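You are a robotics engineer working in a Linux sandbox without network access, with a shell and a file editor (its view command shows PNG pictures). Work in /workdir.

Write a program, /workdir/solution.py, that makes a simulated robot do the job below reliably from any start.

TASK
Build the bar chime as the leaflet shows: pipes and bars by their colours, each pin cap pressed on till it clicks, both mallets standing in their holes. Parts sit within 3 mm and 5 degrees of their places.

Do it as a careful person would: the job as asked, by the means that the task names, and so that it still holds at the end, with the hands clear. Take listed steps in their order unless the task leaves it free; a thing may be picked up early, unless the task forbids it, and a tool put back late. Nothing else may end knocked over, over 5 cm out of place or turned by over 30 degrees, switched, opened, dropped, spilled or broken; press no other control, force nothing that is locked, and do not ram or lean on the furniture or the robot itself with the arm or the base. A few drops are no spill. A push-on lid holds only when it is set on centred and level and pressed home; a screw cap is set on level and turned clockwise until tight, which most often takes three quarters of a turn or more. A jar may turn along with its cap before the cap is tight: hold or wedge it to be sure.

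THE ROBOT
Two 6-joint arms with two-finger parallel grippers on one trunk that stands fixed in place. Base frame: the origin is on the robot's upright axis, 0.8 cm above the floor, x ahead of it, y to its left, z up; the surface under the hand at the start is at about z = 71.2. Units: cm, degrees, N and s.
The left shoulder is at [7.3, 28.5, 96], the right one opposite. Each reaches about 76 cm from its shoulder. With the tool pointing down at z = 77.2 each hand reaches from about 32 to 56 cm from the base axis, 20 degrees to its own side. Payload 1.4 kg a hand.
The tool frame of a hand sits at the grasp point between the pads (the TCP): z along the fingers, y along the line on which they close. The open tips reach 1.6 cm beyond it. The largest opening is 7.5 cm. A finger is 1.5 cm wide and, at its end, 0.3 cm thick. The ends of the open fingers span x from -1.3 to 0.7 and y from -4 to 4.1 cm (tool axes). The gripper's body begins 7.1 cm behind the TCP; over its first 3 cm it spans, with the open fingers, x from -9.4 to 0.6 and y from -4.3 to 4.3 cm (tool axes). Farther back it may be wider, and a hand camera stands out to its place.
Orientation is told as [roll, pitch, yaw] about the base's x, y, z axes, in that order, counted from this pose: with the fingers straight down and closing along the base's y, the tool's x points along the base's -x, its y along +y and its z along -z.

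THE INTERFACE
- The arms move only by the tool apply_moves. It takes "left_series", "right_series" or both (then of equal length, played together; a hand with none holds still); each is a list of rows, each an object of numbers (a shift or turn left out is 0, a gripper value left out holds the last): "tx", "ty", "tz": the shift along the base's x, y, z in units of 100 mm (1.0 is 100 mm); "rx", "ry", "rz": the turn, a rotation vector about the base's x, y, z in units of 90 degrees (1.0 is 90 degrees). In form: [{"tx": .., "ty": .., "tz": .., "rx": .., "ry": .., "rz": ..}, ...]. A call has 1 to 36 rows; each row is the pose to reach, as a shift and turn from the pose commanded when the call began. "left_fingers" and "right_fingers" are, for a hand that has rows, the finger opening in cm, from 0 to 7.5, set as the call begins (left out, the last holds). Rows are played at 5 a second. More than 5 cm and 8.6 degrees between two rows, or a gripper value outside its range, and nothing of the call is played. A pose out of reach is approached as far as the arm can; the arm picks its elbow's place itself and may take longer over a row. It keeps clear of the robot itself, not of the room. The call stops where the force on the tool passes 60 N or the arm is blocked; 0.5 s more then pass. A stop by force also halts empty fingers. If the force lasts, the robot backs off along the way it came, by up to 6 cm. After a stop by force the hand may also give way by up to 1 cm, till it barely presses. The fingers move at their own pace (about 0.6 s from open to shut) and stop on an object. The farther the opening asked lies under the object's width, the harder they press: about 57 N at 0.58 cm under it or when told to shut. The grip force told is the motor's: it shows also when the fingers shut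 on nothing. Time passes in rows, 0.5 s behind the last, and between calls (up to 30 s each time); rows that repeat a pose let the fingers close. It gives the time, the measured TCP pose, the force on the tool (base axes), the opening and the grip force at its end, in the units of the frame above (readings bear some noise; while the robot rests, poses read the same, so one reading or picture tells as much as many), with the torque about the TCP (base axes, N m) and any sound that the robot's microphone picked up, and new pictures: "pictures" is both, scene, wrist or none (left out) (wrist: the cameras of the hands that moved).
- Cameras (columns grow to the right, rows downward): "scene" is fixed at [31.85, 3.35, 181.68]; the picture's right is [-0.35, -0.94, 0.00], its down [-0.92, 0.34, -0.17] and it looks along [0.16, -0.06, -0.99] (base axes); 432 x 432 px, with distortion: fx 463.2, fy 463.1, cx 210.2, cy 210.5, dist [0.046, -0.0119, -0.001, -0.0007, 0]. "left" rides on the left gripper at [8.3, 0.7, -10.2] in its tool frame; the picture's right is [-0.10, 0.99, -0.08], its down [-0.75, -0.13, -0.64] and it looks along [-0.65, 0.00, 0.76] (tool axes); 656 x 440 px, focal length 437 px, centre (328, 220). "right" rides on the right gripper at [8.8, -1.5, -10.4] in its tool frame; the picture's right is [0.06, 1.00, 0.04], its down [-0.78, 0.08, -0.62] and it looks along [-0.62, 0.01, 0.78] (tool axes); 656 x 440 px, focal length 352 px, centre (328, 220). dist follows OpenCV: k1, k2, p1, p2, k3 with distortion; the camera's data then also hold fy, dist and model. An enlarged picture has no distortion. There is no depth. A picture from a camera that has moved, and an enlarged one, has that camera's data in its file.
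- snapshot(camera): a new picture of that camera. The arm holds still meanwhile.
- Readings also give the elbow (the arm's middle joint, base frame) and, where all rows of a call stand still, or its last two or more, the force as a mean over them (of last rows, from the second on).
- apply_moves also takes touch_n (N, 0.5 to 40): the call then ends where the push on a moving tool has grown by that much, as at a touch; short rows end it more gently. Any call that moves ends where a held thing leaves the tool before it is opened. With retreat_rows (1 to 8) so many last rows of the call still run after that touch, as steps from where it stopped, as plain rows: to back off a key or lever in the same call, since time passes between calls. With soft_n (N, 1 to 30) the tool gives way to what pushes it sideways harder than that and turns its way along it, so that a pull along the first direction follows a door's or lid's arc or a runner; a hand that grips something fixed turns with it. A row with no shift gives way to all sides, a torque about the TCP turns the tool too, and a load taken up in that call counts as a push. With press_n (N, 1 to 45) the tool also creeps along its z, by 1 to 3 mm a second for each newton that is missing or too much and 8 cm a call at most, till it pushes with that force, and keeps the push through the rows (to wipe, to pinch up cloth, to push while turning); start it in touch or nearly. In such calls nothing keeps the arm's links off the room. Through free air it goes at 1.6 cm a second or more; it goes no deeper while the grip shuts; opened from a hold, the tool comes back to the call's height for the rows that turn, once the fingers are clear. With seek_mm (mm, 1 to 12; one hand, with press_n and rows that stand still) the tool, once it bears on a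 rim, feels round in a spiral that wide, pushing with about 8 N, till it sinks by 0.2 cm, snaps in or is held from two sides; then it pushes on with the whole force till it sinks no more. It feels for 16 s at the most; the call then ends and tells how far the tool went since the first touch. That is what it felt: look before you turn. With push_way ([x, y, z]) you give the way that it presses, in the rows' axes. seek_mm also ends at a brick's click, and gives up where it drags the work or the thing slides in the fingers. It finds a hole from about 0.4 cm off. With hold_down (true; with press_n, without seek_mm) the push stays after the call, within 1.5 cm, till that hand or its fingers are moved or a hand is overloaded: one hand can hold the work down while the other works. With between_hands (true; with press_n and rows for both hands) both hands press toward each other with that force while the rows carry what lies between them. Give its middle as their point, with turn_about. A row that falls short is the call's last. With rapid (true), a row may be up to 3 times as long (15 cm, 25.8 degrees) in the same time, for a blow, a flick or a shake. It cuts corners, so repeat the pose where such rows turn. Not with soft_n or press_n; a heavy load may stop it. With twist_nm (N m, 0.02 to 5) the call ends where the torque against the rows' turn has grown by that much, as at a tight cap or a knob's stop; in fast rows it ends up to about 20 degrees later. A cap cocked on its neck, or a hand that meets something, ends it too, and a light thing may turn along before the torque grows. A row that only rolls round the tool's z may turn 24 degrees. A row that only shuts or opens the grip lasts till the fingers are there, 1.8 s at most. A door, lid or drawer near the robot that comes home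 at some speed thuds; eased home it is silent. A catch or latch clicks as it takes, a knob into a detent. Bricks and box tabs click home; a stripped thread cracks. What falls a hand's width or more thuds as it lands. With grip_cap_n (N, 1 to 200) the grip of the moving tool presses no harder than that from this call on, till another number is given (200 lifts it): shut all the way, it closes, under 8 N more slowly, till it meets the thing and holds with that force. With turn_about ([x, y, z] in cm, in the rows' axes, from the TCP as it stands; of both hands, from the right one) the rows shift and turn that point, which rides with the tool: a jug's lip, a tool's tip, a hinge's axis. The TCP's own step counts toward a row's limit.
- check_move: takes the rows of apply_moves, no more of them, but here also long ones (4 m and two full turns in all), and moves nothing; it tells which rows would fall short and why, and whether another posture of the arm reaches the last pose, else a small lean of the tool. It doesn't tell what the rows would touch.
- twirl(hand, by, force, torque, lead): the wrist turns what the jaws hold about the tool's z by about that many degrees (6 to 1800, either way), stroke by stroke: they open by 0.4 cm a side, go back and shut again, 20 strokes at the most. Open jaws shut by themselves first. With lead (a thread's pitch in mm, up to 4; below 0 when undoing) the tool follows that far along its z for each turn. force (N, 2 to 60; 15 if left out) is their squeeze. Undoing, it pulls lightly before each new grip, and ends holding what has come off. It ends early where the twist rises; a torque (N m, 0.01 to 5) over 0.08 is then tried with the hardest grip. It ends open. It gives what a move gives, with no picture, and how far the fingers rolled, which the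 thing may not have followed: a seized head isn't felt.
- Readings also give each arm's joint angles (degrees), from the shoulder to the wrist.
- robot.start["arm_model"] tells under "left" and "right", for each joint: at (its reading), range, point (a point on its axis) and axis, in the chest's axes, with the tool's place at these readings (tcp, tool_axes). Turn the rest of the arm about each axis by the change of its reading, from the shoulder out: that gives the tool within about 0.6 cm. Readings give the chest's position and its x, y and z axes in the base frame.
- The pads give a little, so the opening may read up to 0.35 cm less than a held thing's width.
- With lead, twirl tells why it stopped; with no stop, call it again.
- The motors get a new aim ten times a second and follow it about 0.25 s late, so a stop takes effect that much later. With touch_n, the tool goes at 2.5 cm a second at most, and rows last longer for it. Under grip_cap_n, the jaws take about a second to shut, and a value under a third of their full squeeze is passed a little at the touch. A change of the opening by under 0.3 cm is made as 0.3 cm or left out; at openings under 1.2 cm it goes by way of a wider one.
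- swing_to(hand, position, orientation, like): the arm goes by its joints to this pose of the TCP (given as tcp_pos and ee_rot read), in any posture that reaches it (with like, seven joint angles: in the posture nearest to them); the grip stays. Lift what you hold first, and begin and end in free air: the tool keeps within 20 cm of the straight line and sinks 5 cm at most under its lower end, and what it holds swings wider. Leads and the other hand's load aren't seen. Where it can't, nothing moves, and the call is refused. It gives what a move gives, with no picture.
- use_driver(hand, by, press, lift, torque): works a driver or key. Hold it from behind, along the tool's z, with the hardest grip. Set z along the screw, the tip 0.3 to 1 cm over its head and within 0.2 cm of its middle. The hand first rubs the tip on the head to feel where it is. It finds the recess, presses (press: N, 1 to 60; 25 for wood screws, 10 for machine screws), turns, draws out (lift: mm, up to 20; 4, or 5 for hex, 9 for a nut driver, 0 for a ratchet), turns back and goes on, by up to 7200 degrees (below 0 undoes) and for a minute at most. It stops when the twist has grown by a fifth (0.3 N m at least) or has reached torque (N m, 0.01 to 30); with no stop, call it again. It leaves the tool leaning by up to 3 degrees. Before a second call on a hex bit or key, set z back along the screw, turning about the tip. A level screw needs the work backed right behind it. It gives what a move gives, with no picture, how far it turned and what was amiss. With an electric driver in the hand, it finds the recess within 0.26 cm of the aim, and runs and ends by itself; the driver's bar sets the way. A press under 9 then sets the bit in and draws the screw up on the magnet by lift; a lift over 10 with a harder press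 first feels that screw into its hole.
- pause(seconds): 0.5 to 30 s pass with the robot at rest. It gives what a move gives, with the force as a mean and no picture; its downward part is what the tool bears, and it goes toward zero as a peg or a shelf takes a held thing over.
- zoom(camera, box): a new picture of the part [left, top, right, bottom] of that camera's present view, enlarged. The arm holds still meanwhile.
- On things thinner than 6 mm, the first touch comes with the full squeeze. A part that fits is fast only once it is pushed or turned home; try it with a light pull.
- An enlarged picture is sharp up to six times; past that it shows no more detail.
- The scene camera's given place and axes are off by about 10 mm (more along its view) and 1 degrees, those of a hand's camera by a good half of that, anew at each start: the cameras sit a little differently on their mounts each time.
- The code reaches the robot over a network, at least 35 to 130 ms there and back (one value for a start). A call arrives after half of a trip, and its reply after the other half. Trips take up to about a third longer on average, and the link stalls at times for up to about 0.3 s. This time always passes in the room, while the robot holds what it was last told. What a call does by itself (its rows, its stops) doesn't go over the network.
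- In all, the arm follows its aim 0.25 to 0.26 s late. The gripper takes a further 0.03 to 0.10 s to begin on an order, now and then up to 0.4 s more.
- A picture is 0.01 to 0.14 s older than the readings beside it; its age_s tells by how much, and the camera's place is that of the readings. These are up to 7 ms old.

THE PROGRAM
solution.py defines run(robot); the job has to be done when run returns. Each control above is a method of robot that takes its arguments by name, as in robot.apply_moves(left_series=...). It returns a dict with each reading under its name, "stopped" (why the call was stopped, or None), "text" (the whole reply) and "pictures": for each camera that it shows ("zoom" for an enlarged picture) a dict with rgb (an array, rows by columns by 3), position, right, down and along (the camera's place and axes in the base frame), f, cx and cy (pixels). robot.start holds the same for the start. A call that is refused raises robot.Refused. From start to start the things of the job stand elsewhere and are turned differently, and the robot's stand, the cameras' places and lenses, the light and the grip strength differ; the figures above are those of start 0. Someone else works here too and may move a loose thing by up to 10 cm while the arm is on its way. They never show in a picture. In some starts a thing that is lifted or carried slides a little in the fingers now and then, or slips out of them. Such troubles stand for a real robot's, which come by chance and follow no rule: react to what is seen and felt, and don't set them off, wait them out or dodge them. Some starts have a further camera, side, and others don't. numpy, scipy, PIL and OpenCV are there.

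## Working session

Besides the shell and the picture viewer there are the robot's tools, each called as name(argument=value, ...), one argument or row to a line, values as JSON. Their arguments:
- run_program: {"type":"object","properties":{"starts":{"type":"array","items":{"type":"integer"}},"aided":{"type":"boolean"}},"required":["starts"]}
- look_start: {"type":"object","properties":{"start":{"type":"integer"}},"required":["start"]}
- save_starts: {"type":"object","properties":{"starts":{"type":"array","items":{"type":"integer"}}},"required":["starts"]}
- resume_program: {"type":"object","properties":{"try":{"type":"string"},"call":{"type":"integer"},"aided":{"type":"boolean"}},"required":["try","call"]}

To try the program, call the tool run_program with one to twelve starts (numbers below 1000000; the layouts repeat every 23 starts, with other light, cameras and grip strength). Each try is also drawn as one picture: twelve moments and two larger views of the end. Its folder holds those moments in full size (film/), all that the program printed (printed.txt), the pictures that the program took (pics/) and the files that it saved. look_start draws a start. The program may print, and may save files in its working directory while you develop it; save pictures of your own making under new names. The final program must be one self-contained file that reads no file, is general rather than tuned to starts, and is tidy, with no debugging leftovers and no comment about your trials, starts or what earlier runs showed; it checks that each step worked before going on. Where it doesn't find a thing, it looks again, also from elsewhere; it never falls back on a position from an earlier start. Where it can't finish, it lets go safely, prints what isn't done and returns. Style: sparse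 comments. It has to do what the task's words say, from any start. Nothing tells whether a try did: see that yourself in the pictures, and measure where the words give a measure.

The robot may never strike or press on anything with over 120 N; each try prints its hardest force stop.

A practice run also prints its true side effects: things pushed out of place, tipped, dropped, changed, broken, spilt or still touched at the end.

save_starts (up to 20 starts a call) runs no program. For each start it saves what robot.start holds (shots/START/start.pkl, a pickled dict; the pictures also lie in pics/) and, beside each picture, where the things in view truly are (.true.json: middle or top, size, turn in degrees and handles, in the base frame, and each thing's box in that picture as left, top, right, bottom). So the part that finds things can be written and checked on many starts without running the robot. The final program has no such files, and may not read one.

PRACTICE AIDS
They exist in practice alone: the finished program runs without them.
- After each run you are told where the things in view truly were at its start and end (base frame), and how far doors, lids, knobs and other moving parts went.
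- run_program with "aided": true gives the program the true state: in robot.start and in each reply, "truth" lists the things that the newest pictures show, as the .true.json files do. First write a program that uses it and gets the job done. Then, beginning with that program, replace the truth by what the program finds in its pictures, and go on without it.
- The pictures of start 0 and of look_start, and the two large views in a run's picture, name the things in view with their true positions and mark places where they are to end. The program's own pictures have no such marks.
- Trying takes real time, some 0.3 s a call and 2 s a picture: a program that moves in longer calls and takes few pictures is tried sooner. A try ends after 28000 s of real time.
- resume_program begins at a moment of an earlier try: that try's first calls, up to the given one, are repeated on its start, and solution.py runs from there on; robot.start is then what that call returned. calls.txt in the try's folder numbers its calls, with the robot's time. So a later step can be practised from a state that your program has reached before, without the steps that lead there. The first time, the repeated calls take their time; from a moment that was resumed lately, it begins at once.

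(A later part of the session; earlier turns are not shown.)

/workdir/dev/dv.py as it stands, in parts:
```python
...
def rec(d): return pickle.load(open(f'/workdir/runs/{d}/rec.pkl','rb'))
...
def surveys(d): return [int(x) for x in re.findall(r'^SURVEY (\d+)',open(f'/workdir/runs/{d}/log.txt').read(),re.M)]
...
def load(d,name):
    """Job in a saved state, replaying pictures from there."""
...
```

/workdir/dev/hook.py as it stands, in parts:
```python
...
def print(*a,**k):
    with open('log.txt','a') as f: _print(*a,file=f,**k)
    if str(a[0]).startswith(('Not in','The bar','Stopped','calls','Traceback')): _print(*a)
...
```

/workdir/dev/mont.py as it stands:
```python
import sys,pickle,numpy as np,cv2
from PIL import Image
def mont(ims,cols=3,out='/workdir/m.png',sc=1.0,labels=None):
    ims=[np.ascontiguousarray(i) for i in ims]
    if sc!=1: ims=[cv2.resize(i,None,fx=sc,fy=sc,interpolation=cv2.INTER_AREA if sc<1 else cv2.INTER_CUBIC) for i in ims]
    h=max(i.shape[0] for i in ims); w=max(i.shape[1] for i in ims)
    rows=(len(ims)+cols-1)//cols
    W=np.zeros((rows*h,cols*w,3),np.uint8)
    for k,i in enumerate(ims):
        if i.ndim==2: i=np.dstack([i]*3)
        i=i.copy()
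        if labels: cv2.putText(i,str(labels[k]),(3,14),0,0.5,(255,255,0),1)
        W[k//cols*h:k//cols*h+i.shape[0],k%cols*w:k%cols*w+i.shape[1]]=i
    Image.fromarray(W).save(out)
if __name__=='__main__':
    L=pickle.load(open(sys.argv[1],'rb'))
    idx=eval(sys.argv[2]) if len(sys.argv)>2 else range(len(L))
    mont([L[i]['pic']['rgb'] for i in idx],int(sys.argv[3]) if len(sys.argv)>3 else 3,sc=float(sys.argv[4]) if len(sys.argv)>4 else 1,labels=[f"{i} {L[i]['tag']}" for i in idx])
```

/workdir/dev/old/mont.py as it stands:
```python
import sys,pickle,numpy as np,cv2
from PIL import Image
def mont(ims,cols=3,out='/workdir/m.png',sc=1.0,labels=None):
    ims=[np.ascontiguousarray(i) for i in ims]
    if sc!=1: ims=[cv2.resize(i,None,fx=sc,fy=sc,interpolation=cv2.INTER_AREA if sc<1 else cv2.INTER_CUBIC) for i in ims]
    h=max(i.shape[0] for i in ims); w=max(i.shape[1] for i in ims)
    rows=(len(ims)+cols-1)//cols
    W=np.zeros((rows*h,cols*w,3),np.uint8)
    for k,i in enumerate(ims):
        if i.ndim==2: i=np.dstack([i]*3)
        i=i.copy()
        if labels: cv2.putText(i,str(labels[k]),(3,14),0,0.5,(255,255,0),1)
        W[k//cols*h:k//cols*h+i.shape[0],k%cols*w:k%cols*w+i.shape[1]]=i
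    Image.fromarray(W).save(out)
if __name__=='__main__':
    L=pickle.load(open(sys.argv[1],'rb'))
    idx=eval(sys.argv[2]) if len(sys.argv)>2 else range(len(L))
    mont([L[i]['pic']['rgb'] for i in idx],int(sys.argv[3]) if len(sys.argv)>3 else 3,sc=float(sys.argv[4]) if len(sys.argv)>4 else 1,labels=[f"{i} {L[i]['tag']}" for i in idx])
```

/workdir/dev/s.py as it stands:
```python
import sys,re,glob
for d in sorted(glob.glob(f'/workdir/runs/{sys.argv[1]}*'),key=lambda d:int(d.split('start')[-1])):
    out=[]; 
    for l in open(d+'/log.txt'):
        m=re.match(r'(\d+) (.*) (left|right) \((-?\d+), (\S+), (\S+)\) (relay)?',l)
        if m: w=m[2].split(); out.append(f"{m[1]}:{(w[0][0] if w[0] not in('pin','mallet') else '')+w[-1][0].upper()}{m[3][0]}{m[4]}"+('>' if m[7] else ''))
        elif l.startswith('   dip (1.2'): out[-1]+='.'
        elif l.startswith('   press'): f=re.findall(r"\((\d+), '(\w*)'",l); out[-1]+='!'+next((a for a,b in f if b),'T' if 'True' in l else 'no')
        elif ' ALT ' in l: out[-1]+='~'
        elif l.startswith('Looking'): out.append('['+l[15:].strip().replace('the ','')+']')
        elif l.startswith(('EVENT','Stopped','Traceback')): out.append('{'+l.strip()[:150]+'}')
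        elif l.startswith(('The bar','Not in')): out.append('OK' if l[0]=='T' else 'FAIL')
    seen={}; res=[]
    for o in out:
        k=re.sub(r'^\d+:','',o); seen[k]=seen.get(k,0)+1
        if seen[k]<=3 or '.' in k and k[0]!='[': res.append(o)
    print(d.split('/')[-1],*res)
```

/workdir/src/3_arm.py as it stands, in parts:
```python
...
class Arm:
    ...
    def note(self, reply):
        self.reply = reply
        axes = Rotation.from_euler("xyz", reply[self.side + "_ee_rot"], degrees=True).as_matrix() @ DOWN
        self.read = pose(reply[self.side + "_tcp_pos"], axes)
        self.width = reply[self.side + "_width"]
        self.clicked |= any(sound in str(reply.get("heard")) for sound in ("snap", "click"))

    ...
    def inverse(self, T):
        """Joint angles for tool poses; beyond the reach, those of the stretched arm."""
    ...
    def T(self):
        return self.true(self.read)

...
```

run_program(
  starts=[17,40,62,121,123],
)

```text
start 17: the program ran to its end; ended at 1435 s after 728 calls; force stops 0; side effects: none; picture: runs/044_start17/film.png
truly, at the start (base frame, cm): red collared pipe middle [41.9, -11.8, 77.7], turned 16.0 degrees; red tone bar middle [33.0, 34.0, 75.4], turned -76.0 degrees; orange collared pipe middle [50.8, -10.6, 77.2], turned 71.0 degrees; orange tone bar middle [30.3, 44.4, 75.4], turned -76.0 degrees; yellow collared pipe middle [53.3, -16.5, 76.9], turned -120.0 degrees; yellow tone bar middle [34.3, 28.7, 75.4], turned -76.0 degrees; green collared pipe middle [45.0, -17.9, 76.4], turned 146.0 degrees; green tone bar middle [31.6, 39.2, 75.4], turned -76.0 degrees; blue collared pipe middle [51.3, -26.7, 76.1], turned -2.0 degrees; blue tone bar middle [38.6, 9.6, 75.4], turned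 14.0 degrees; purple collared pipe middle [47.7, -22.4, 75.7], turned -128.0 degrees; purple tone bar middle [32.2, 10.3, 75.4], turned -166.0 degrees; chime mallet middle [56.4, -9.8, 82.5], turned -76.0 degrees; chime mallet middle [58.4, -17.9, 82.5], turned -76.0 degrees; pin cap middle [28.5, -9.4, 73.4], turned 62.0 degrees; pin cap middle [32.9, -11.8, 73.4], turned 8.0 degrees
truly, at the end (base frame, cm): red collared pipe middle [49.2, 22.6, 79.2], turned 45.0 degrees; red tone bar middle [49.1, 22.5, 83.6], turned -76.0 degrees; orange collared pipe middle [50.2, 18.5, 79.7], turned 56.0 degrees; orange tone bar middle [50.2, 18.6, 83.6], turned -76.0 degrees; yellow collared pipe middle [51.2, 14.8, 80.0], turned -76.0 degrees; yellow tone bar middle [51.1, 14.7, 83.6], turned -76.0 degrees; green collared pipe middle [52.1, 10.9, 80.5], turned 129.0 degrees; green tone bar middle [52.1, 10.9, 83.6], turned -76.0 degrees; blue collared pipe middle [53.0, 6.9, 80.8], turned 75.0 degrees; blue tone bar middle [53.1, 7.0, 83.6], turned -76.0 degrees; purple collared pipe middle [54.0, 3.1, 81.1], turned -85.0 degrees; purple tone bar middle [54.1, 3.0, 83.6], turned 104.0 degrees; chime mallet middle [53.0, 26.8, 87.3], turned -32.0 degrees; chime mallet middle [59.5, 1.2, 87.3], turned -56.0 degrees; pin cap middle [44.2, 21.3, 84.7], turned 104.0 degrees; pin cap middle [46.7, 13.6, 84.7], turned 175.0 degrees
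The bar chime is built.
calls 729 real 1910 cpu 181 MB 279

start 40: the program ran to its end; ended at 1706 s after 840 calls; force stops 0; side effects: none; picture: runs/044_start40/film.png
truly, at the start (base frame, cm): red collared pipe middle [41.9, -11.8, 77.7], turned 16.0 degrees; red tone bar middle [33.0, 34.0, 75.4], turned -76.0 degrees; orange collared pipe middle [50.8, -10.6, 77.2], turned 71.0 degrees; orange tone bar middle [30.3, 44.4, 75.4], turned -76.0 degrees; yellow collared pipe middle [53.3, -16.5, 76.9], turned -120.0 degrees; yellow tone bar middle [34.3, 28.7, 75.4], turned -76.0 degrees; green collared pipe middle [45.0, -17.9, 76.4], turned 146.0 degrees; green tone bar middle [31.6, 39.2, 75.4], turned -76.0 degrees; blue collared pipe middle [51.3, -26.7, 76.1], turned -2.0 degrees; blue tone bar middle [38.6, 9.6, 75.4], turned 14.0 degrees; purple collared pipe middle [47.7, -22.4, 75.7], turned -128.0 degrees; purple tone bar middle [32.2, 10.3, 75.4], turned -166.0 degrees; chime mallet middle [56.4, -9.8, 82.5], turned -76.0 degrees; chime mallet middle [58.4, -17.9, 82.5], turned -76.0 degrees; pin cap middle [28.5, -9.4, 73.4], turned 62.0 degrees; pin cap middle [32.9, -11.8, 73.4], turned 8.0 degrees
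truly, at the end (base frame, cm): red collared pipe middle [48.9, 22.4, 79.2], turned 46.0 degrees; red tone bar middle [49.0, 22.5, 83.6], turned -76.0 degrees; orange collared pipe middle [49.9, 18.5, 79.7], turned 56.0 degrees; orange tone bar middle [49.9, 18.5, 83.6], turned -76.0 degrees; yellow collared pipe middle [50.9, 14.7, 80.0], turned -77.0 degrees; yellow tone bar middle [50.8, 14.7, 83.6], turned -76.0 degrees; green collared pipe middle [51.8, 10.7, 80.5], turned 129.0 degrees; green tone bar middle [51.8, 10.7, 83.6], turned -76.0 degrees; blue tone bar middle [52.8, 6.9, 83.6], turned -76.0 degrees; purple tone bar middle [53.7, 2.9, 83.6], turned 104.0 degrees; chime mallet middle [52.8, 26.8, 87.3], turned -31.0 degrees; chime mallet middle [59.1, 1.1, 87.3], turned -45.0 degrees; pin cap middle [43.9, 21.2, 84.7], turned 106.0 degrees; pin cap middle [46.4, 13.6, 84.7], turned -174.0 degrees; pin cap middle [45.2, 17.4, 84.7], turned -177.0 degrees; pin cap middle [47.8, 9.8, 84.7], turned 15.0 degrees
The bar chime is built.
calls 841 real 2384 cpu 192 MB 275

start 62: the program ran to its end; ended at 1355 s after 659 calls; force stops 0; side effects: none; picture: runs/044_start62/film.png
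truly, at the start (base frame, cm): red collared pipe middle [45.9, -31.4, 76.8], turned -72.0 degrees; red tone bar middle [37.4, 28.9, 74.5], turned -80.0 degrees; orange collared pipe middle [42.7, -24.9, 76.4], turned 62.0 degrees; orange tone bar middle [35.5, 39.7, 74.5], turned -80.0 degrees; yellow collared pipe middle [44.1, -19.4, 76.0], turned -55.0 degrees; yellow tone bar middle [38.3, 23.5, 74.5], turned -80.0 degrees; green collared pipe middle [50.9, -13.5, 75.5], turned 130.0 degrees; green tone bar middle [36.4, 34.3, 74.5], turned -80.0 degrees; blue collared pipe middle [50.6, -30.5, 75.2], turned 21.0 degrees; blue tone bar middle [35.5, 2.9, 74.5], turned -170.0 degrees; purple collared pipe middle [53.9, -21.9, 74.9], turned -172.0 degrees; purple tone bar middle [39.9, 4.3, 74.5], turned -175.0 degrees; chime mallet middle [57.6, -17.3, 81.7], turned -80.0 degrees; chime mallet middle [59.0, -25.6, 81.7], turned -80.0 degrees; pin cap middle [34.4, -7.4, 73.8], turned 146.0 degrees; pin cap middle [31.7, -18.2, 72.5], turned 73.0 degrees
truly, at the end (base frame, cm): red collared pipe middle [52.8, 16.1, 78.4], turned -32.0 degrees; red tone bar middle [52.8, 16.1, 82.8], turned -81.0 degrees; orange collared pipe middle [53.5, 12.1, 78.8], turned 104.0 degrees; orange tone bar middle [53.4, 12.2, 82.8], turned -80.0 degrees; yellow collared pipe middle [54.1, 8.1, 79.2], turned -61.0 degrees; yellow tone bar middle [54.1, 8.1, 82.8], turned -80.0 degrees; green collared pipe middle [54.8, 4.1, 79.7], turned -175.0 degrees; green tone bar middle [54.7, 4.0, 82.8], turned -80.0 degrees; blue collared pipe middle [55.5, 0.1, 79.9], turned 78.0 degrees; blue tone bar middle [55.4, 0.1, 82.8], turned 100.0 degrees; purple collared pipe middle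 [56.1, -4.0, 80.3], turned -147.0 degrees; purple tone bar middle [56.1, -3.9, 82.8], turned 100.0 degrees; chime mallet middle [57.0, 20.1, 86.6], turned -51.0 degrees; chime mallet middle [61.5, -6.3, 86.6], turned -65.0 degrees; pin cap middle [47.6, 15.2, 83.9], turned -175.0 degrees; pin cap middle [49.6, 7.3, 83.9], turned 113.0 degrees
The bar chime is built.
calls 660 real 1724 cpu 171 MB 334

start 121: the program ran to its end; ended at 1519 s after 751 calls; force stops 0; side effects: none; picture: runs/044_start121/film.png
truly, at the start (base frame, cm): red collared pipe middle [44.2, 4.8, 78.1], turned 146.0 degrees; red tone bar middle [22.4, 42.9, 75.7], turned -57.0 degrees; orange collared pipe middle [54.5, -10.2, 77.7], turned -59.0 degrees; orange tone bar middle [16.2, 52.4, 75.7], turned -57.0 degrees; yellow collared pipe middle [51.3, 8.8, 77.3], turned -8.0 degrees; yellow tone bar middle [25.5, 38.2, 75.7], turned -57.0 degrees; green collared pipe middle [57.6, -2.8, 76.8], turned 152.0 degrees; green tone bar middle [19.3, 47.7, 75.7], turned -57.0 degrees; blue collared pipe middle [63.2, -7.7, 76.5], turned -30.0 degrees; blue tone bar middle [36.3, 19.2, 75.7], turned -140.0 degrees; purple collared pipe middle [49.2, -2.2, 76.1], turned 115.0 degrees; purple tone bar middle [29.5, 19.3, 75.7], turned -152.0 degrees; chime mallet middle [60.7, 7.6, 83.1], turned -57.0 degrees; chime mallet middle [65.5, 0.3, 83.1], turned -57.0 degrees; pin cap middle [33.6, 1.4, 73.7], turned 154.0 degrees; pin cap middle [37.2, -1.5, 73.7], turned -53.0 degrees
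truly, at the end (base frame, cm): red collared pipe middle [42.4, 37.2, 79.8], turned -165.0 degrees; red tone bar middle [42.5, 37.4, 84.3], turned -56.0 degrees; orange collared pipe middle [44.7, 33.7, 80.2], turned -40.0 degrees; orange tone bar middle [44.7, 33.7, 84.3], turned -57.0 degrees; yellow collared pipe middle [47.0, 30.2, 80.6], turned 56.0 degrees; yellow tone bar middle [46.9, 30.2, 84.3], turned -57.0 degrees; green tone bar middle [49.2, 26.8, 84.3], turned -57.0 degrees; blue tone bar middle [51.5, 23.2, 84.3], turned -57.0 degrees; purple tone bar middle [53.8, 19.7, 84.3], turned -57.0 degrees; chime mallet middle [44.7, 42.9, 88.2], turned -12.0 degrees; chime mallet middle [59.9, 19.7, 88.2], turned -41.0 degrees; pin cap middle [37.9, 34.3, 85.4], turned -157.0 degrees; pin cap middle [40.5, 31.0, 85.4], turned 73.0 degrees; pin cap middle [43.0, 27.6, 85.4], turned 56.0 degrees; pin cap middle [45.6, 24.3, 85.4], turned 130.0 degrees; pin cap middle [48.1, 21.0, 85.4], turned 36.0 degrees
The bar chime is built.
calls 752 real 1980 cpu 203 MB 333

start 123: the program ran to its end; ended at 1565 s after 815 calls; force stops 0; side effects: none; picture: runs/044_start123/film.png
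truly, at the start (base frame, cm): red collared pipe middle [49.1, -14.0, 76.3], turned -3.0 degrees; red tone bar middle [39.3, 32.4, 73.9], turned -86.0 degrees; orange collared pipe middle [49.9, -31.1, 75.8], turned 51.0 degrees; orange tone bar middle [38.6, 43.9, 73.9], turned -86.0 degrees; yellow collared pipe middle [43.5, -19.9, 75.4], turned 29.0 degrees; yellow tone bar middle [39.7, 26.7, 73.9], turned -86.0 degrees; green collared pipe middle [46.5, -24.5, 74.9], turned 117.0 degrees; green tone bar middle [38.9, 38.2, 73.9], turned -86.0 degrees; blue collared pipe middle [40.3, -17.1, 74.6], turned 85.0 degrees; blue tone bar middle [36.0, 5.1, 73.9], turned -173.0 degrees; purple collared pipe middle [43.4, -27.6, 74.2], turned -175.0 degrees; purple tone bar middle [40.2, 5.3, 73.9], turned -171.0 degrees; chime mallet middle [55.6, -18.2, 81.4], turned -86.0 degrees; chime mallet middle [56.2, -27.1, 81.4], turned -86.0 degrees; pin cap middle [30.2, -1.1, 71.7], turned -90.0 degrees; pin cap middle [34.6, -7.9, 73.2], turned -176.0 degrees
truly, at the end (base frame, cm): red collared pipe middle [54.2, 17.3, 78.0], turned 31.0 degrees; red tone bar middle [54.2, 17.3, 82.6], turned -86.0 degrees; orange collared pipe middle [54.5, 13.0, 78.4], turned 82.0 degrees; orange tone bar middle [54.5, 13.1, 82.6], turned -86.0 degrees; yellow collared pipe middle [54.8, 8.8, 78.8], turned 33.0 degrees; yellow tone bar middle [54.9, 8.9, 82.6], turned -86.0 degrees; green collared pipe middle [55.1, 4.5, 79.3], turned 164.0 degrees; green tone bar middle [55.0, 4.6, 82.6], turned -86.0 degrees; blue collared pipe middle [55.4, 0.3, 79.6], turned 98.0 degrees; blue tone bar middle [55.3, 0.3, 82.6], turned 94.0 degrees; purple collared pipe middle [55.6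, -3.9, 80.0], turned -126.0 degrees; purple tone bar middle [55.6, -3.9, 82.6], turned 94.0 degrees; chime mallet middle [59.2, 21.1, 86.6], turned -56.0 degrees; chime mallet middle [60.8, -7.1, 86.6], turned -70.0 degrees; pin cap middle [48.8, 17.0, 83.8], turned 145.0 degrees; pin cap middle [49.4, 12.7, 83.8], turned -126.0 degrees
The bar chime is built.
calls 816 real 2246 cpu 198 MB 336
```

```bash
cd /workdir; cp -r src dev/src_044; python dev/s.py 044; cat dev/w10.py; cd dev; python w10.py <<'E'
17 49.1 22.5 50.2 18.6 51.1 14.7 52.1 10.9 53.1 7.0 54.1 3.0 53.0 26.8 59.5 1.2 44.2 21.3 46.7 13.6
40 49.0 22.5 49.9 18.5 50.8 14.7 51.8 10.7 52.8 6.9 53.7 2.9 52.8 26.8 59.1 1.1 43.9 21.2 46.4 13.6 45.2 17.4 47.8 9.8
62 52.8 16.1 53.4 12.2 54.1 8.1 54.7 4.0 55.4 0.1 56.1 -3.9 57.0 20.1 61.5 -6.3 47.6 15.2 49.6 7.3
121 42.5 37.4 44.7 33.7 46.9 30.2 49.2 26.8 51.5 23.2 53.8 19.7 44.7 42.9 59.9 19.7 37.9 34.3 40.5 31.0 43.0 27.6 45.6 24.3 48.1 21.0
123 54.2 17.3 54.5 13.1 54.9 8.9 55.0 4.6 55.3 0.3 55.6 -3.9 59.2 21.1 60.8 -7.1 48.8 17.0 49.4 12.7
E
```

```text
044_start17 59:rPl25. 81:oPl39. 103:yPr45. 126:gPl39. 149:bPr39~. 172:pPr32. 205:rBl10. 227:oBl10. 249:yBl10. 271:gBl18. 293:bBr32. 316:pBr32. 349:Cl0.!24 370:Cl18.!24 392:Cl0.!24 414:Cr32.!no.!38 450:Cr32.!24 472:Cr25.!no.!38 515:Ml50. 554:Mr50...... {EVENT 668 ['stopped in row 3 (right hand): the held thing left the tool; the commanded pose is now the measured one']} [right arm: stopped in row 3 (right hand): held thing left tool; commanded pose is now measured one.] 681:Ml50. OK
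044_start40 59:rPl25. 81:oPl39. 103:yPr45. 126:gPl39. 149:bPr39. 175:pPr32. 208:rBl10. 230:oBl10. 252:yBl10. 274:gBl18. 296:bBr32. 322:pBr32. 355:Cl0.!no.!38 386:Cl18.!no.!50 419:Cl0.!no.!50 452:Cr32.!no.!50 486:Cr25.!no.!38 522:Cr25.!no.!38 566:Ml50. 619:Mr50. [a mallet doesn't stand upright.] 789:Ml50. OK
044_start62 61:rPr52. 86:oPr45. 111:yPl39. 134:gPr39.. 165:bPr32.. 195:pPr39. 230:rBl10. 252:oBl18. 274:yBl18. 296:gBl25. 318:bBr32. 341:pBr25. 376:Cl10.!24 397:Cl32.!24 419:Cl18.!24 441:Cr25.!no.!38 477:Cr25 480:Cr70.!no.!38 514:Cr25.!24 549:Ml70. 612:Mr50. OK
044_start121 61:rPl10. 83:oPl39. 105:yPl10. 127:gPl32. 149:bPl52. 171:pPl18. 207:rBl-12. 231:oBl10. 255:yBl0. 279:gBl0 [green bar is not in fingers.] 300:gBl0 [green bar is not in fingers.] 320:gBl-12 [left arm: out of reach.] 357:gBl25. 379:bBl10. 401:pBl18. 437:Cl0.!24 458:Cl0.!24 479:Cl10.!24 500:Cl25.!24 522:Cl32.!24 544:Cr45.!24 580:Ml40.~ 639:Ml60..... OK
044_start123 63:rPl39. 85:oPr52. 108:yPl39. 131:gPr39. 154:bPl32. 177:pPr32. 216:rBl18. 238:oBl18. 260:yBl18. 282:gBl25. 304:bBr32. 327:pBr32. 365:Cl10 368:Cr90..!24 401:Cl10.!24 423:Cl32.!24 445:Cr32.!24 467:Cr25.!24 488:Cr25.!24 525:Ml60.......~ 684:Mr50.~~~ OK
"""stdin lines: tag  row xy x6  mallet xy x2  cap xy ...; argv1 = run (optional, to compare with the program's own measure)"""
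import sys,re,pickle,glob,numpy as np
np.set_printoptions(precision=2,suppress=True,linewidth=190)
PX=np.array((5.259,4.968,4.680,4.316,4.054,3.736)); arr=lambda s:np.array([float(x) for x in s.split()])
for l in sys.stdin:
    t,*v=l.split(); c=np.array(v,float).reshape(-1,2)@[1,1j]; b,m,k=c[:6],c[6:8],c[8:]
    y=1j*(2.5-np.arange(6))*4.1; a,o=np.polyfit(y,b,1); P=y-PX; idx=np.abs(k[:,None]-(o+a*P)).argmin(1)
    a,o=np.polyfit(np.r_[y,P[idx]],np.r_[b,k],1,w=np.r_[[1]*6,[1.5]*len(k)]); H=np.array([4.935+13.535j,4.935-13.535j])
    off=(m-o-a*H)/(a/abs(a)); own=''
    if len(sys.argv)>1:
        d=f'/workdir/runs/{sys.argv[1]}_start{t}'; S=pickle.load(open(sorted(glob.glob(d+'/si_*.pkl'))[-1],'rb')); R=S['F'][:2,:2]
        M=re.findall(r'foot \[(.*?)\] lean \[(.*?)\]',open(d+'/log.txt').read())[-2:][::-1]
        own=np.array([((arr(f)[:2]+8.6*S['s']*np.radians(arr(n)))@R)@[1,1j] for f,n in M]); own=f"own {own} s {S['s']:.3f}"
    print(t,'s',round(abs(a),3),'row',np.abs(b-o-a*y).max().round(2),'mallets',np.abs(off),off,own)
17 s 0.979 row 0.08 mallets [0.08 0.1 ] [-0.08-0.01j -0.03+0.09j] 
40 s 0.979 row 0.09 mallets [0.09 0.14] [-0.05+0.08j -0.08+0.11j] 
62 s 0.989 row 0.12 mallets [0.03 0.04] [-0.03+0.01j  0.04-0.j  ] 
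121 s 1.02 row 0.17 mallets [0.16 0.06] [-0.05+0.15j  0.05+0.02j] 
123 s 1.037 row 0.13 mallets [0.08 0.18] [ 0.06+0.05j -0.14-0.11j] 
```

```bash
cd /workdir; sed -n '/^255 /,/^379 /p' runs/044_start121/log.txt | cut -c1-220; python dev/s.py 039 | grep -E "98"; python dev/s.py 032 | grep "t29"; sed -n '275,340p' runs/044_start121/calls.txt | cut -c1-160
```

```text
255 yellow bar left (0, 2, 1.1)  522.3
   dip (2.4, -0.15) [0.06 0.05 0.05] [0.1  0.05 0.08]
   moved [-0.1   0.1   0.44] width -0.04 hold [ 0.06  0.   -0.09  0.    0.14 -0.  ]
   dip (2.6, 1.5) [ 0.04  0.05 -0.29] [-0.06  0.03 -0.23]
   sight 270  [1.0, 0.96, 0.82, 0.87] foot [-0.01  0.21  1.13] lean [-0.1 -0.8] dhold [ 0.  -0.   0.  -0.6 -0.2 -0.2] lag [-0.05  0.03 -0.22]
   dip (1.2, np.float64(-1.551578354150451)) [ 0.04  0.02 -0.15] [-0.01 -0.   -0.07]
   sight 274  [1.0, 0.9, 0.84, 0.86] foot [-0.03 -0.01 -1.33] lean [-0.2 -0. ] dhold [ 0.   0.  -0.   0.  -0.1 -0. ] lag [-0.    0.01 -0.08]
   sight 279  [1.0, 0.95, 0.8, 0.88] foot [-0.09 -0.02 -1.81] lean [ 0.5 -0.6] dhold  lag [-0.23  0.01 -0.36]
279 green bar left (0, 3.5, 1.35)  567.6
   dip (2.4, -0.15) [-0.04 -0.04  0.  ] [0.08 0.18 1.17]
Looking again: the green bar is not in the fingers.
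SURVEY 300 greb -14,31,-6.6; blub -15,-1,-6.6; purb -21,3,-6.7; pinc -25,-41,-8.4; pinc -25,-19,-8.4; pinc -29,-37,-8.4; pinc -26,-31,-8.4; pinc -27,-25,-8.4; pinc -27,-15,-8.4; malm -1,-24,8.5; malm -1,-33,8.5
kept 300 call 300
300 green bar left (0, 3.5, 1.35)  595.0
   dip (2.4, -0.15) [-0.01  0.01  0.03] [0.08 0.2  1.06]
Looking again: the green bar is not in the fingers.
SURVEY 320 greb -14,30,-6.7; blub -15,-1,-6.6; purb -21,3,-6.7; pinc -25,-41,-8.4; pinc -29,-37,-8.4; pinc -25,-19,-8.4; pinc -26,-31,-8.4; pinc -27,-25,-8.4; pinc -27,-15,-8.4; malm -1,-24,8.5; malm -1,-33,8.5
kept 320 call 320
320 green bar left (-12, -2, 1.35)  632.8
   dip (2.4, -0.15) [-0.01  0.02 -0.  ] [-0.05  0.1   0.14]
   moved [-0.2   0.19  0.63] width 0.01 hold [-0.01  0.   -0.08  0.    0.28 -0.  ]
   dip (2.6, 1.5) [-0.07  0.1  -0.46] [-0.08  0.1  -0.35]
   sight 335  [0.98, 0.96, 0.85, 0.88] foot [0.06 0.4  0.95] lean [-4.  5.] dhold [ 0.  -0.  -0.   6.2 -0.7  1.4] lag [-0.07  0.1  -0.34]
Looking again: left arm: out of reach.
   dip (1.8, -0.25) [ 0.02  0.01 -0.23] [ 0.05 -0.1   0.8 ]
SURVEY 357 greb -19,-14,-6.7; blub -15,-1,-6.6; purb -21,3,-6.7; pinc -25,-41,-8.4; pinc -25,-19,-8.4; pinc -26,-31,-8.4; pinc -29,-37,-8.4; pinc -27,-25,-8.4; pinc -27,-15,-8.4; malm -1,-24,8.5; malm -1,-33,8.5
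kept 357 call 357
357 green bar left (25, 2, 1.1)  704.9
   dip (2.4, -0.15) [0.08 0.03 0.03] [ 0.08 -0.03  0.69]
   moved [-0.01 -0.09 -0.77] width -0.07 hold [0.38 0.   0.43 0.   0.37 0.  ]
   dip (2.6, 1.5) [-0.31 -0.03 -0.42] [-0.13 -0.03 -0.04]
   sight 370  [0.97, 0.95, 0.85, 0.86] foot [-0.25 -0.09  1.51] lean [-0.4  0.5] dhold [ 0.1  0.  -0.1  0.6 -0.3  0.4] lag [-0.14 -0.03 -0.02]
   dip (1.2, np.float64(-1.551578354150451)) [-0.31  0.01 -0.43] [-0.14 -0.01 -0.05]
   sight 374  [0.97, 0.92, 0.82, 0.87] foot [-0.1   0.07 -1.37] lean [ 1.  -0.9] dhold [-0.  -0.  -0.  -1.2 -0.1  0.5] lag [-0.16 -0.02 -0.02]
   sight 379  [1.0, 0.97, 0.83, 0.89] foot [-0.07  0.08 -1.8 ] lean [ 0.3 -0.2] dhold  lag [-0.12 -0.01 -0.4 ]
379 blue bar left (10, -2, 1.1)  764.9
039_start98 58:rPl0. 80:oPl39. 102:yPl10. 124:gPl32. 146:bPl45~. 168:pPl18. 202:rBl-12. 226:oBl0. 250:yBl0. 274:gBl0. 298:bBl10. 321:pBl18. 354:Cl0.!no.!50 386:Cl0.!no.!38 417:Cl10.!no.!38 448:Cl18.!no.!50 481:Cl32.!no.!38 513:Cr45.!no.!38 560:Ml40.~~~~~~~~ 719:Ml50.. OK
039_start102 61:rPl32. 83:oPl45. 105:yPl39~. 128:gPr45. 151:bPl25. 174:pPl25. 210:rBl10. 232:oBl10. 254:yBl10. 276:gBl18. 298:bBl18. 321:pBr32. 358:Cl0.!24 379:Cl10 383:Cl70~.!24 404:Cl0.!24 426:Cl18.!24 448:Cl0~.!24 470:Cr25.!24 506:Ml50. 565:Mr50. OK
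032_start29 63:rPl0. 85:oPl39. 107:yPl10. 129:gPl32. 151:bPl52. 173:pPl18. 211:rBl0 [red bar is not where it was.] 228:rBl0 [red bar is not where it was.] [red bar is not to be found.] 287:rBl-12. 311:oBl10. 333:yBl0. 357:gBl0. 381:bBl10. 403:pBl18. 441:Cl0.!no.!38 472:Cl0.!no.!38 503:Cl10.!no.!38 534:Cl25.!no.!38 566:Cl32.!no.!38 597:Cr45.!no.!38 645:Ml40.~~ 712:Ml50.~ OK
275 564.3 s apply_moves
276 565.7 s apply_moves
277 567.6 s apply_moves
278 567.8 s snapshot
279 568.0 s zoom
280 574.1 s apply_moves
281 575.4 s apply_moves
282 575.5 s snapshot
283 580.4 s apply_moves
284 583.2 s apply_moves
285 589.3 s apply_moves
286 590.8 s apply_moves
287 595.0 s apply_moves
288 599.9 s apply_moves
289 600.1 s snapshot
290 600.3 s zoom
291 600.4 s zoom
292 600.6 s zoom
293 600.8 s zoom
294 600.9 s zoom
295 601.1 s zoom
296 601.2 s zoom
297 601.4 s zoom
298 601.6 s zoom
299 601.8 s zoom
300 601.9 s zoom
301 612.0 s apply_moves
302 613.3 s apply_moves
303 613.4 s snapshot
304 618.3 s apply_moves
305 621.1 s apply_moves
306 627.2 s apply_moves
307 628.7 s apply_moves
308 632.8 s apply_moves
309 633.1 s snapshot
310 633.2 s zoom
311 633.4 s zoom
312 633.6 s zoom
313 633.8 s zoom
314 633.9 s zoom
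315 634.1 s zoom
316 634.3 s zoom
317 634.5 s zoom
318 634.6 s zoom
319 634.8 s zoom
320 634.9 s zoom
321 647.0 s apply_moves
322 648.2 s apply_moves
323 648.4 s snapshot
324 652.9 s apply_moves
325 655.7 s apply_moves
326 657.2 s apply_moves
327 658.5 s apply_moves
328 661.0 s apply_moves
329 662.7 s apply_moves
330 667.6 s apply_moves
331 672.0 s apply_moves
332 676.1 s apply_moves
333 678.0 s apply_moves
334 678.2 s snapshot
335 678.3 s zoom
336 681.3 s apply_moves
337 682.1 s swing_to
338 683.4 s apply_moves
339 688.5 s apply_moves
340 692.7 s apply_moves
```

```bash
cd /workdir/dev; cat > b1.py <<'E'
from dv import *
d=sys.argv[1]; side=sys.argv[2]; L=rec(d); J,S=load(d,f'st_{surveys(d)[0]}'); a=J.arms[side=='right']; print(a.bias)
for k in eval(sys.argv[3]):
    r=L[k][2]
    if side+'_tcp_pos' in r:
        a.note(r); print(k,L[k][0],np.delete(r[side+'_joint angles'],2),'true',a.inverse(a.T).round(1),a.T[:3,3],'F',r[side+'_force'],r[side+'_width'],[l for l in r['text'].split('\n') if not l.startswith(('left_','right_','chest','time_s'))])
E
python b1.py 044_start121 left "[*range(280,286),*range(301,306),*range(321,346),*range(357,365)]" | cut -c1-420; ls ../runs/044_start121/film ../runs/044_start121/pics | head -30
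```

```text
[-0.72 -0.54  0.59  4.39 -2.56 -2.65  2.15]
280 apply_moves [-58.3  22.1 123.6  35.6  80.1 -23.8] true [-55.6  23.6 121.7  40.3  77.5 -23. ] [21.71 49.6  79.95] F [0.6, 1.1, -0.5] 3.67 ["left joints allow a turn about the tool's z of: [90.0, -150.0]"]
281 apply_moves [-58.3  22.1 123.6  35.6  80.2 -23.8] true [-55.6  23.7 121.6  40.4  77.5 -23. ] [21.71 49.58 79.94] F [1.8, 0.8, 0.2] 3.67 ["left joints allow a turn about the tool's z of: [90.0, -150.0]"]
283 apply_moves [-61.4  25.8 121.2  36.9  74.8 -27.5] true [-58.7  27.1 119.5  41.4  72.  -26.6] [21.92 49.93 79.29] F [0.2, -0.6, -0.4] 3.67 ["left joints allow a turn about the tool's z of: [90.0, -150.0]"]
284 apply_moves [-61.4  28.1 121.8  33.6  74.9 -27.4] true [-58.7  29.3 120.1  38.1  72.1 -26.5] [22.02 50.14 77.88] F [-1.7, -1.5, 8.1] 3.64 ["left joints allow a turn about the tool's z of: [90.0, -150.0]"]
285 apply_moves [-61.7  28.6 121.5  33.7  74.6 -27.3] true [-58.9  29.8 119.8  38.3  71.8 -26.5] [22.03 50.15 77.76] F [-0.1, 0.4, 6.7] 1.27 ["left joints allow a turn about the tool's z of: [90.0, -150.0]"]
301 apply_moves [-57.2  21.1 124.7  34.9  79.8 -23.5] true [-54.4  22.8 122.5  39.7  77.2 -22.7] [22.13 49.1  80.04] F [1.6, 1.7, 0.6] 3.56 ["left joints allow a turn about the tool's z of: [90.0, -150.0]"]
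302 apply_moves [-57.2  21.1 124.7  34.9  79.8 -23.4] true [-54.5  22.8 122.5  39.8  77.3 -22.6] [22.1  49.08 80.04] F [0.9, 0.1, -0.5] 3.56 ["left joints allow a turn about the tool's z of: [90.0, -150.0]"]
304 apply_moves [-59.2  24.6 122.6  36.2  75.8 -26.4] true [-56.5  26.  120.7  40.8  73.1 -25.5] [22.32 49.14 79.39] F [-0.2, -0.7, -0.1] 3.56 ["left joints allow a turn about the tool's z of: [90.0, -150.0]"]
305 apply_moves [-59.2  27.1 123.4  32.5  75.8 -26.5] true [-56.5  28.4 121.4  37.2  73.1 -25.6] [22.41 49.32 77.84] F [-1.1, -1.0, 8.7] 3.56 ["left joints allow a turn about the tool's z of: [90.0, -150.0]"]
321 apply_moves [-43.2  16.2 135.2  33.5 101.5  -8.9] true [-40.6  18.8 131.9  39.8  98.6  -8.2] [18.47 44.8  79.99] F [-0.7, 0.3, 0.5] 3.61 ["left joints allow a turn about the tool's z of: [60.0, -80.0]"]
322 apply_moves [-43.2  16.2 135.2  33.5 101.5  -8.9] true [-40.6  18.7 132.   39.7  98.6  -8.2] [18.48 44.8  79.99] F [0.0, -0.1, -0.2] 3.61 ["left joints allow a turn about the tool's z of: [60.0, -80.0]"]
324 apply_moves [-42.7  17.3 135.1  33.2 102.8  -8.6] true [-40.2  19.8 131.7  39.6  99.9  -8. ] [18.33 44.92 79.75] F [0.3, 0.5, 0.8] 3.61 ["left joints allow a turn about the tool's z of: [50.0, -80.0]"]
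325 apply_moves [-42.9  22.2 136.5  26.8 102.8  -8.7] true [-40.4  24.4 133.   33.6  99.9  -8.1] [18.29 44.99 77.33] F [0.8, -0.2, 1.1] 3.61 ["left joints allow a turn about the tool's z of: [50.0, -80.0]"]
326 apply_moves [-42.8  22.1 136.6  26.6 102.8  -8.6] true [-40.3  24.3 133.2  33.4  99.9  -8.1] [18.26 44.96 77.28] F [-0.4, 0.7, 1.2] 2.52 ["left joints allow a turn about the tool's z of: [60.0, -90.0]"]
327 apply_moves [-42.7  21.5 136.4  27.8 102.8  -8.6] true [-40.2  23.7 132.9  34.5  99.9  -7.9] [18.25 44.85 77.65] F [-0.6, -0.7, -0.9] 2.52 ["left joints allow a turn about the tool's z of: [60.0, -90.0]"]
328 apply_moves [-40.3  29.8 120.8  35.2 102.6  -6.1] true [-38.5  32.3 116.8  42.2  99.8  -6.2] [23.42 48.04 77.97] F [-0.8, -0.4, -0.2] 2.52 ["left joints allow a turn about the tool's z of: [110.0, -130.0]"]
329 apply_moves [-40.2  26.5 119.3  40.7 102.6  -6. ] true [-38.4  29.2 115.3  47.5  99.8  -6.1] [23.35 47.94 80.29] F [-0.6, 0.1, -2.7] 2.52 ["left joints allow a turn about the tool's z of: [110.0, -130.0]"]
330 apply_moves [ 0.8 51.7 51.1 81.3 86.5 35.3] true [-0.  56.8 43.  89.8 83.9 32.6] [47.65 25.88 89.48] F [-4.4, 0.2, -2.6] 2.52 ["left joints allow a turn about the tool's z of: [160.0, -80.0]"]
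331 apply_moves [ 0.8 51.7 51.1 81.3 86.5 35.4] true [ 0.  56.6 43.1 89.6 84.  32.7] [47.65 25.83 89.49] F [-1.3, 0.2, -1.5] 2.52 ["right joints allow a turn about the tool's z of: [190.0, -50.0]"]
332 apply_moves [ 0.7 52.4 50.6 81.7 86.3 35.6] true [-0.1 57.5 42.4 90.2 83.7 33. ] [47.63 25.82 89.23] F [-10.1, 0.1, -2.8] 2.52 ["left joints allow a turn about the tool's z of: [160.0, -80.0]"]
333 apply_moves [ 0.7 52.3 53.1 79.4 86.3 35.6] true [-0.  57.3 45.  87.8 83.8 33. ] [47.61 25.82 88.24] F [1.7, -0.1, -1.6] 2.52 ["left joints allow a turn about the tool's z of: [160.0, -80.0]"]
336 apply_moves [ 2.3 57.8 42.2 81.8 89.4 37.9] true [ 1.5 62.9 33.8 90.7 86.9 35.2] [49.79 25.39 87.92] F [-4.0, 1.8, -3.8] 2.52 ['left hand out of reach, approached as far as the arm can: row 6 (row 6: joint 4 at its end (1 is at the shoulder); short by 0.3 cm and 1.0 degrees)', "left joints allow a turn about the tool's z of: [0.0, -80.0]"]
337 swing_to [ 2.4 58.5 41.4 81.6 89.2 38. ] true [ 1.6 63.3 33.5 90.1 86.6 35.3] [50.06 25.23 87.69] F [-12.0, 0.7, -3.3] 2.52 []
338 apply_moves [ 2.3 58.3 41.8 81.3 89.2 38.1] true [ 1.5 63.2 33.7 90.  86.6 35.4] [50.06 25.27 87.66] F [2.1, -0.5, -0.4] 2.52 ["left joints allow a turn about the tool's z of: [160.0, -80.0]"]
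339 apply_moves [34.4 56.2 70.1 61.8 91.1 37. ] true [32.2 60.5 62.7 70.2 88.8 32.9] [38.07  6.54 78.12] F [-0.1, -0.4, -0.6] 2.52 ["left joints allow a turn about the tool's z of: [160.0, -80.0]"]
340 apply_moves [34.6 57.1 70.5 60.9 91.2 37. ] true [32.3 61.3 63.3 69.2 88.8 32.9] [37.85  6.57 77.28] F [-3.5, 2.0, -1.7] 2.52 ["left joints allow a turn about the tool's z of: [160.0, -80.0]"]
341 apply_moves [34.7 58.3 70.8 59.3 91.1 37.1] true [32.4 62.4 63.5 67.7 88.8 32.9] [37.88  6.47 76.25] F [1.5, -0.7, 1.9] 2.52 ["left joints allow a turn about the tool's z of: [160.0, -80.0]"]
342 apply_moves [34.5 58.2 71.  59.7 91.8 36.8] true [32.2 62.3 63.8 68.  89.4 32.7] [37.89  6.88 76.33] F [1.8, 0.1, 3.4] 3.59 ["left joints allow a turn about the tool's z of: [160.0, -80.0]"]
343 apply_moves [34.3 55.3 69.8 64.1 91.8 36.8] true [32.1 59.5 62.6 72.3 89.5 32.6] [37.79  7.08 79.09] F [-0.3, 0.0, -0.7] 3.61 ["left joints allow a turn about the tool's z of: [160.0, -80.0]"]
344 apply_moves [-95.8 -25.4 107.9  66.9  89.1  -3. ] true [-89.7 -26.2 109.2  71.8  90.    0.2] [  6.1   50.16 105.  ] F [-1.7, 1.8, 3.3] 3.61 ["left joints allow a turn about the tool's z of: [120.0, -130.0]"]
345 apply_moves [-95.9 -25.4 107.9  66.9  89.1  -3. ] true [-89.7 -26.3 109.3  71.8  90.1   0.3] [  6.08  50.14 104.99] F [-1.9, -0.2, 0.4] 3.61 ["right joints allow a turn about the tool's z of: [130.0, -130.0]"]
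358 apply_moves [ 38.   30.3 109.2  14.2 106.8  36.3] true [ 35.3  33.1 105.3  20.2 103.4  31.8] [41.57  6.78 79.91] F [-0.7, -0.5, 0.6] 3.61 ["left joints allow a turn about the tool's z of: [160.0, -80.0]"]
359 apply_moves [ 38.   30.3 109.2  14.2 106.8  36.3] true [ 35.3  33.1 105.3  20.2 103.4  31.8] [41.57  6.78 79.92] F [0.1, -0.7, -0.5] 3.61 ["left joints allow a turn about the tool's z of: [160.0, -80.0]"]
361 apply_moves [ 37.9  33.2 109.6  11.7 106.8  36.3] true [ 35.2  35.9 105.7  17.8 103.3  31.8] [41.54  6.81 78.04] F [1.1, 0.1, 0.3] 3.61 ["left joints allow a turn about the tool's z of: [160.0, -80.0]"]
362 apply_moves [ 38.   35.9 110.5   7.8 106.8  36.3] true [ 35.3  38.4 106.7  14.  103.4  31.8] [41.54  6.75 76.13] F [-2.5, 2.9, 4.2] 3.59 ["left joints allow a turn about the tool's z of: [160.0, -80.0]"]
363 apply_moves [ 38.   36.  110.4   7.7 106.7  36.3] true [ 35.3  38.5 106.4  14.1 103.2  31.8] [41.61  6.62 76.18] F [-1.5, 0.2, 3.7] 2.44 ["left joints allow a turn about the tool's z of: [160.0, -80.0]"]
364 apply_moves [ 38.   32.9 109.3  13.5 106.7  36.3] true [ 35.2  35.6 105.4  19.5 103.2  31.7] [41.12  7.06 78.19] F [-0.3, -0.1, -1.8] 2.44 ["left joints allow a turn about the tool's z of: [160.0, -80.0]"]
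../runs/044_start121/film:
00_0s.png
01_49s.png
02_93s.png
03_180s.png
04_288s.png
05_435s.png
06_600s.png
07_709s.png
08_866s.png
09_1070s.png
10_1272s.png
11_1519s.png

../runs/044_start121/pics:
000_left.json
000_left.png
000_right.json
000_right.png
000_scene.json
000_scene.png
004_scene.json
004_scene.png
005_zoom.json
005_zoom.png
009_left.json
009_left.png
013_left.json
013_left.png
016_left.json
```

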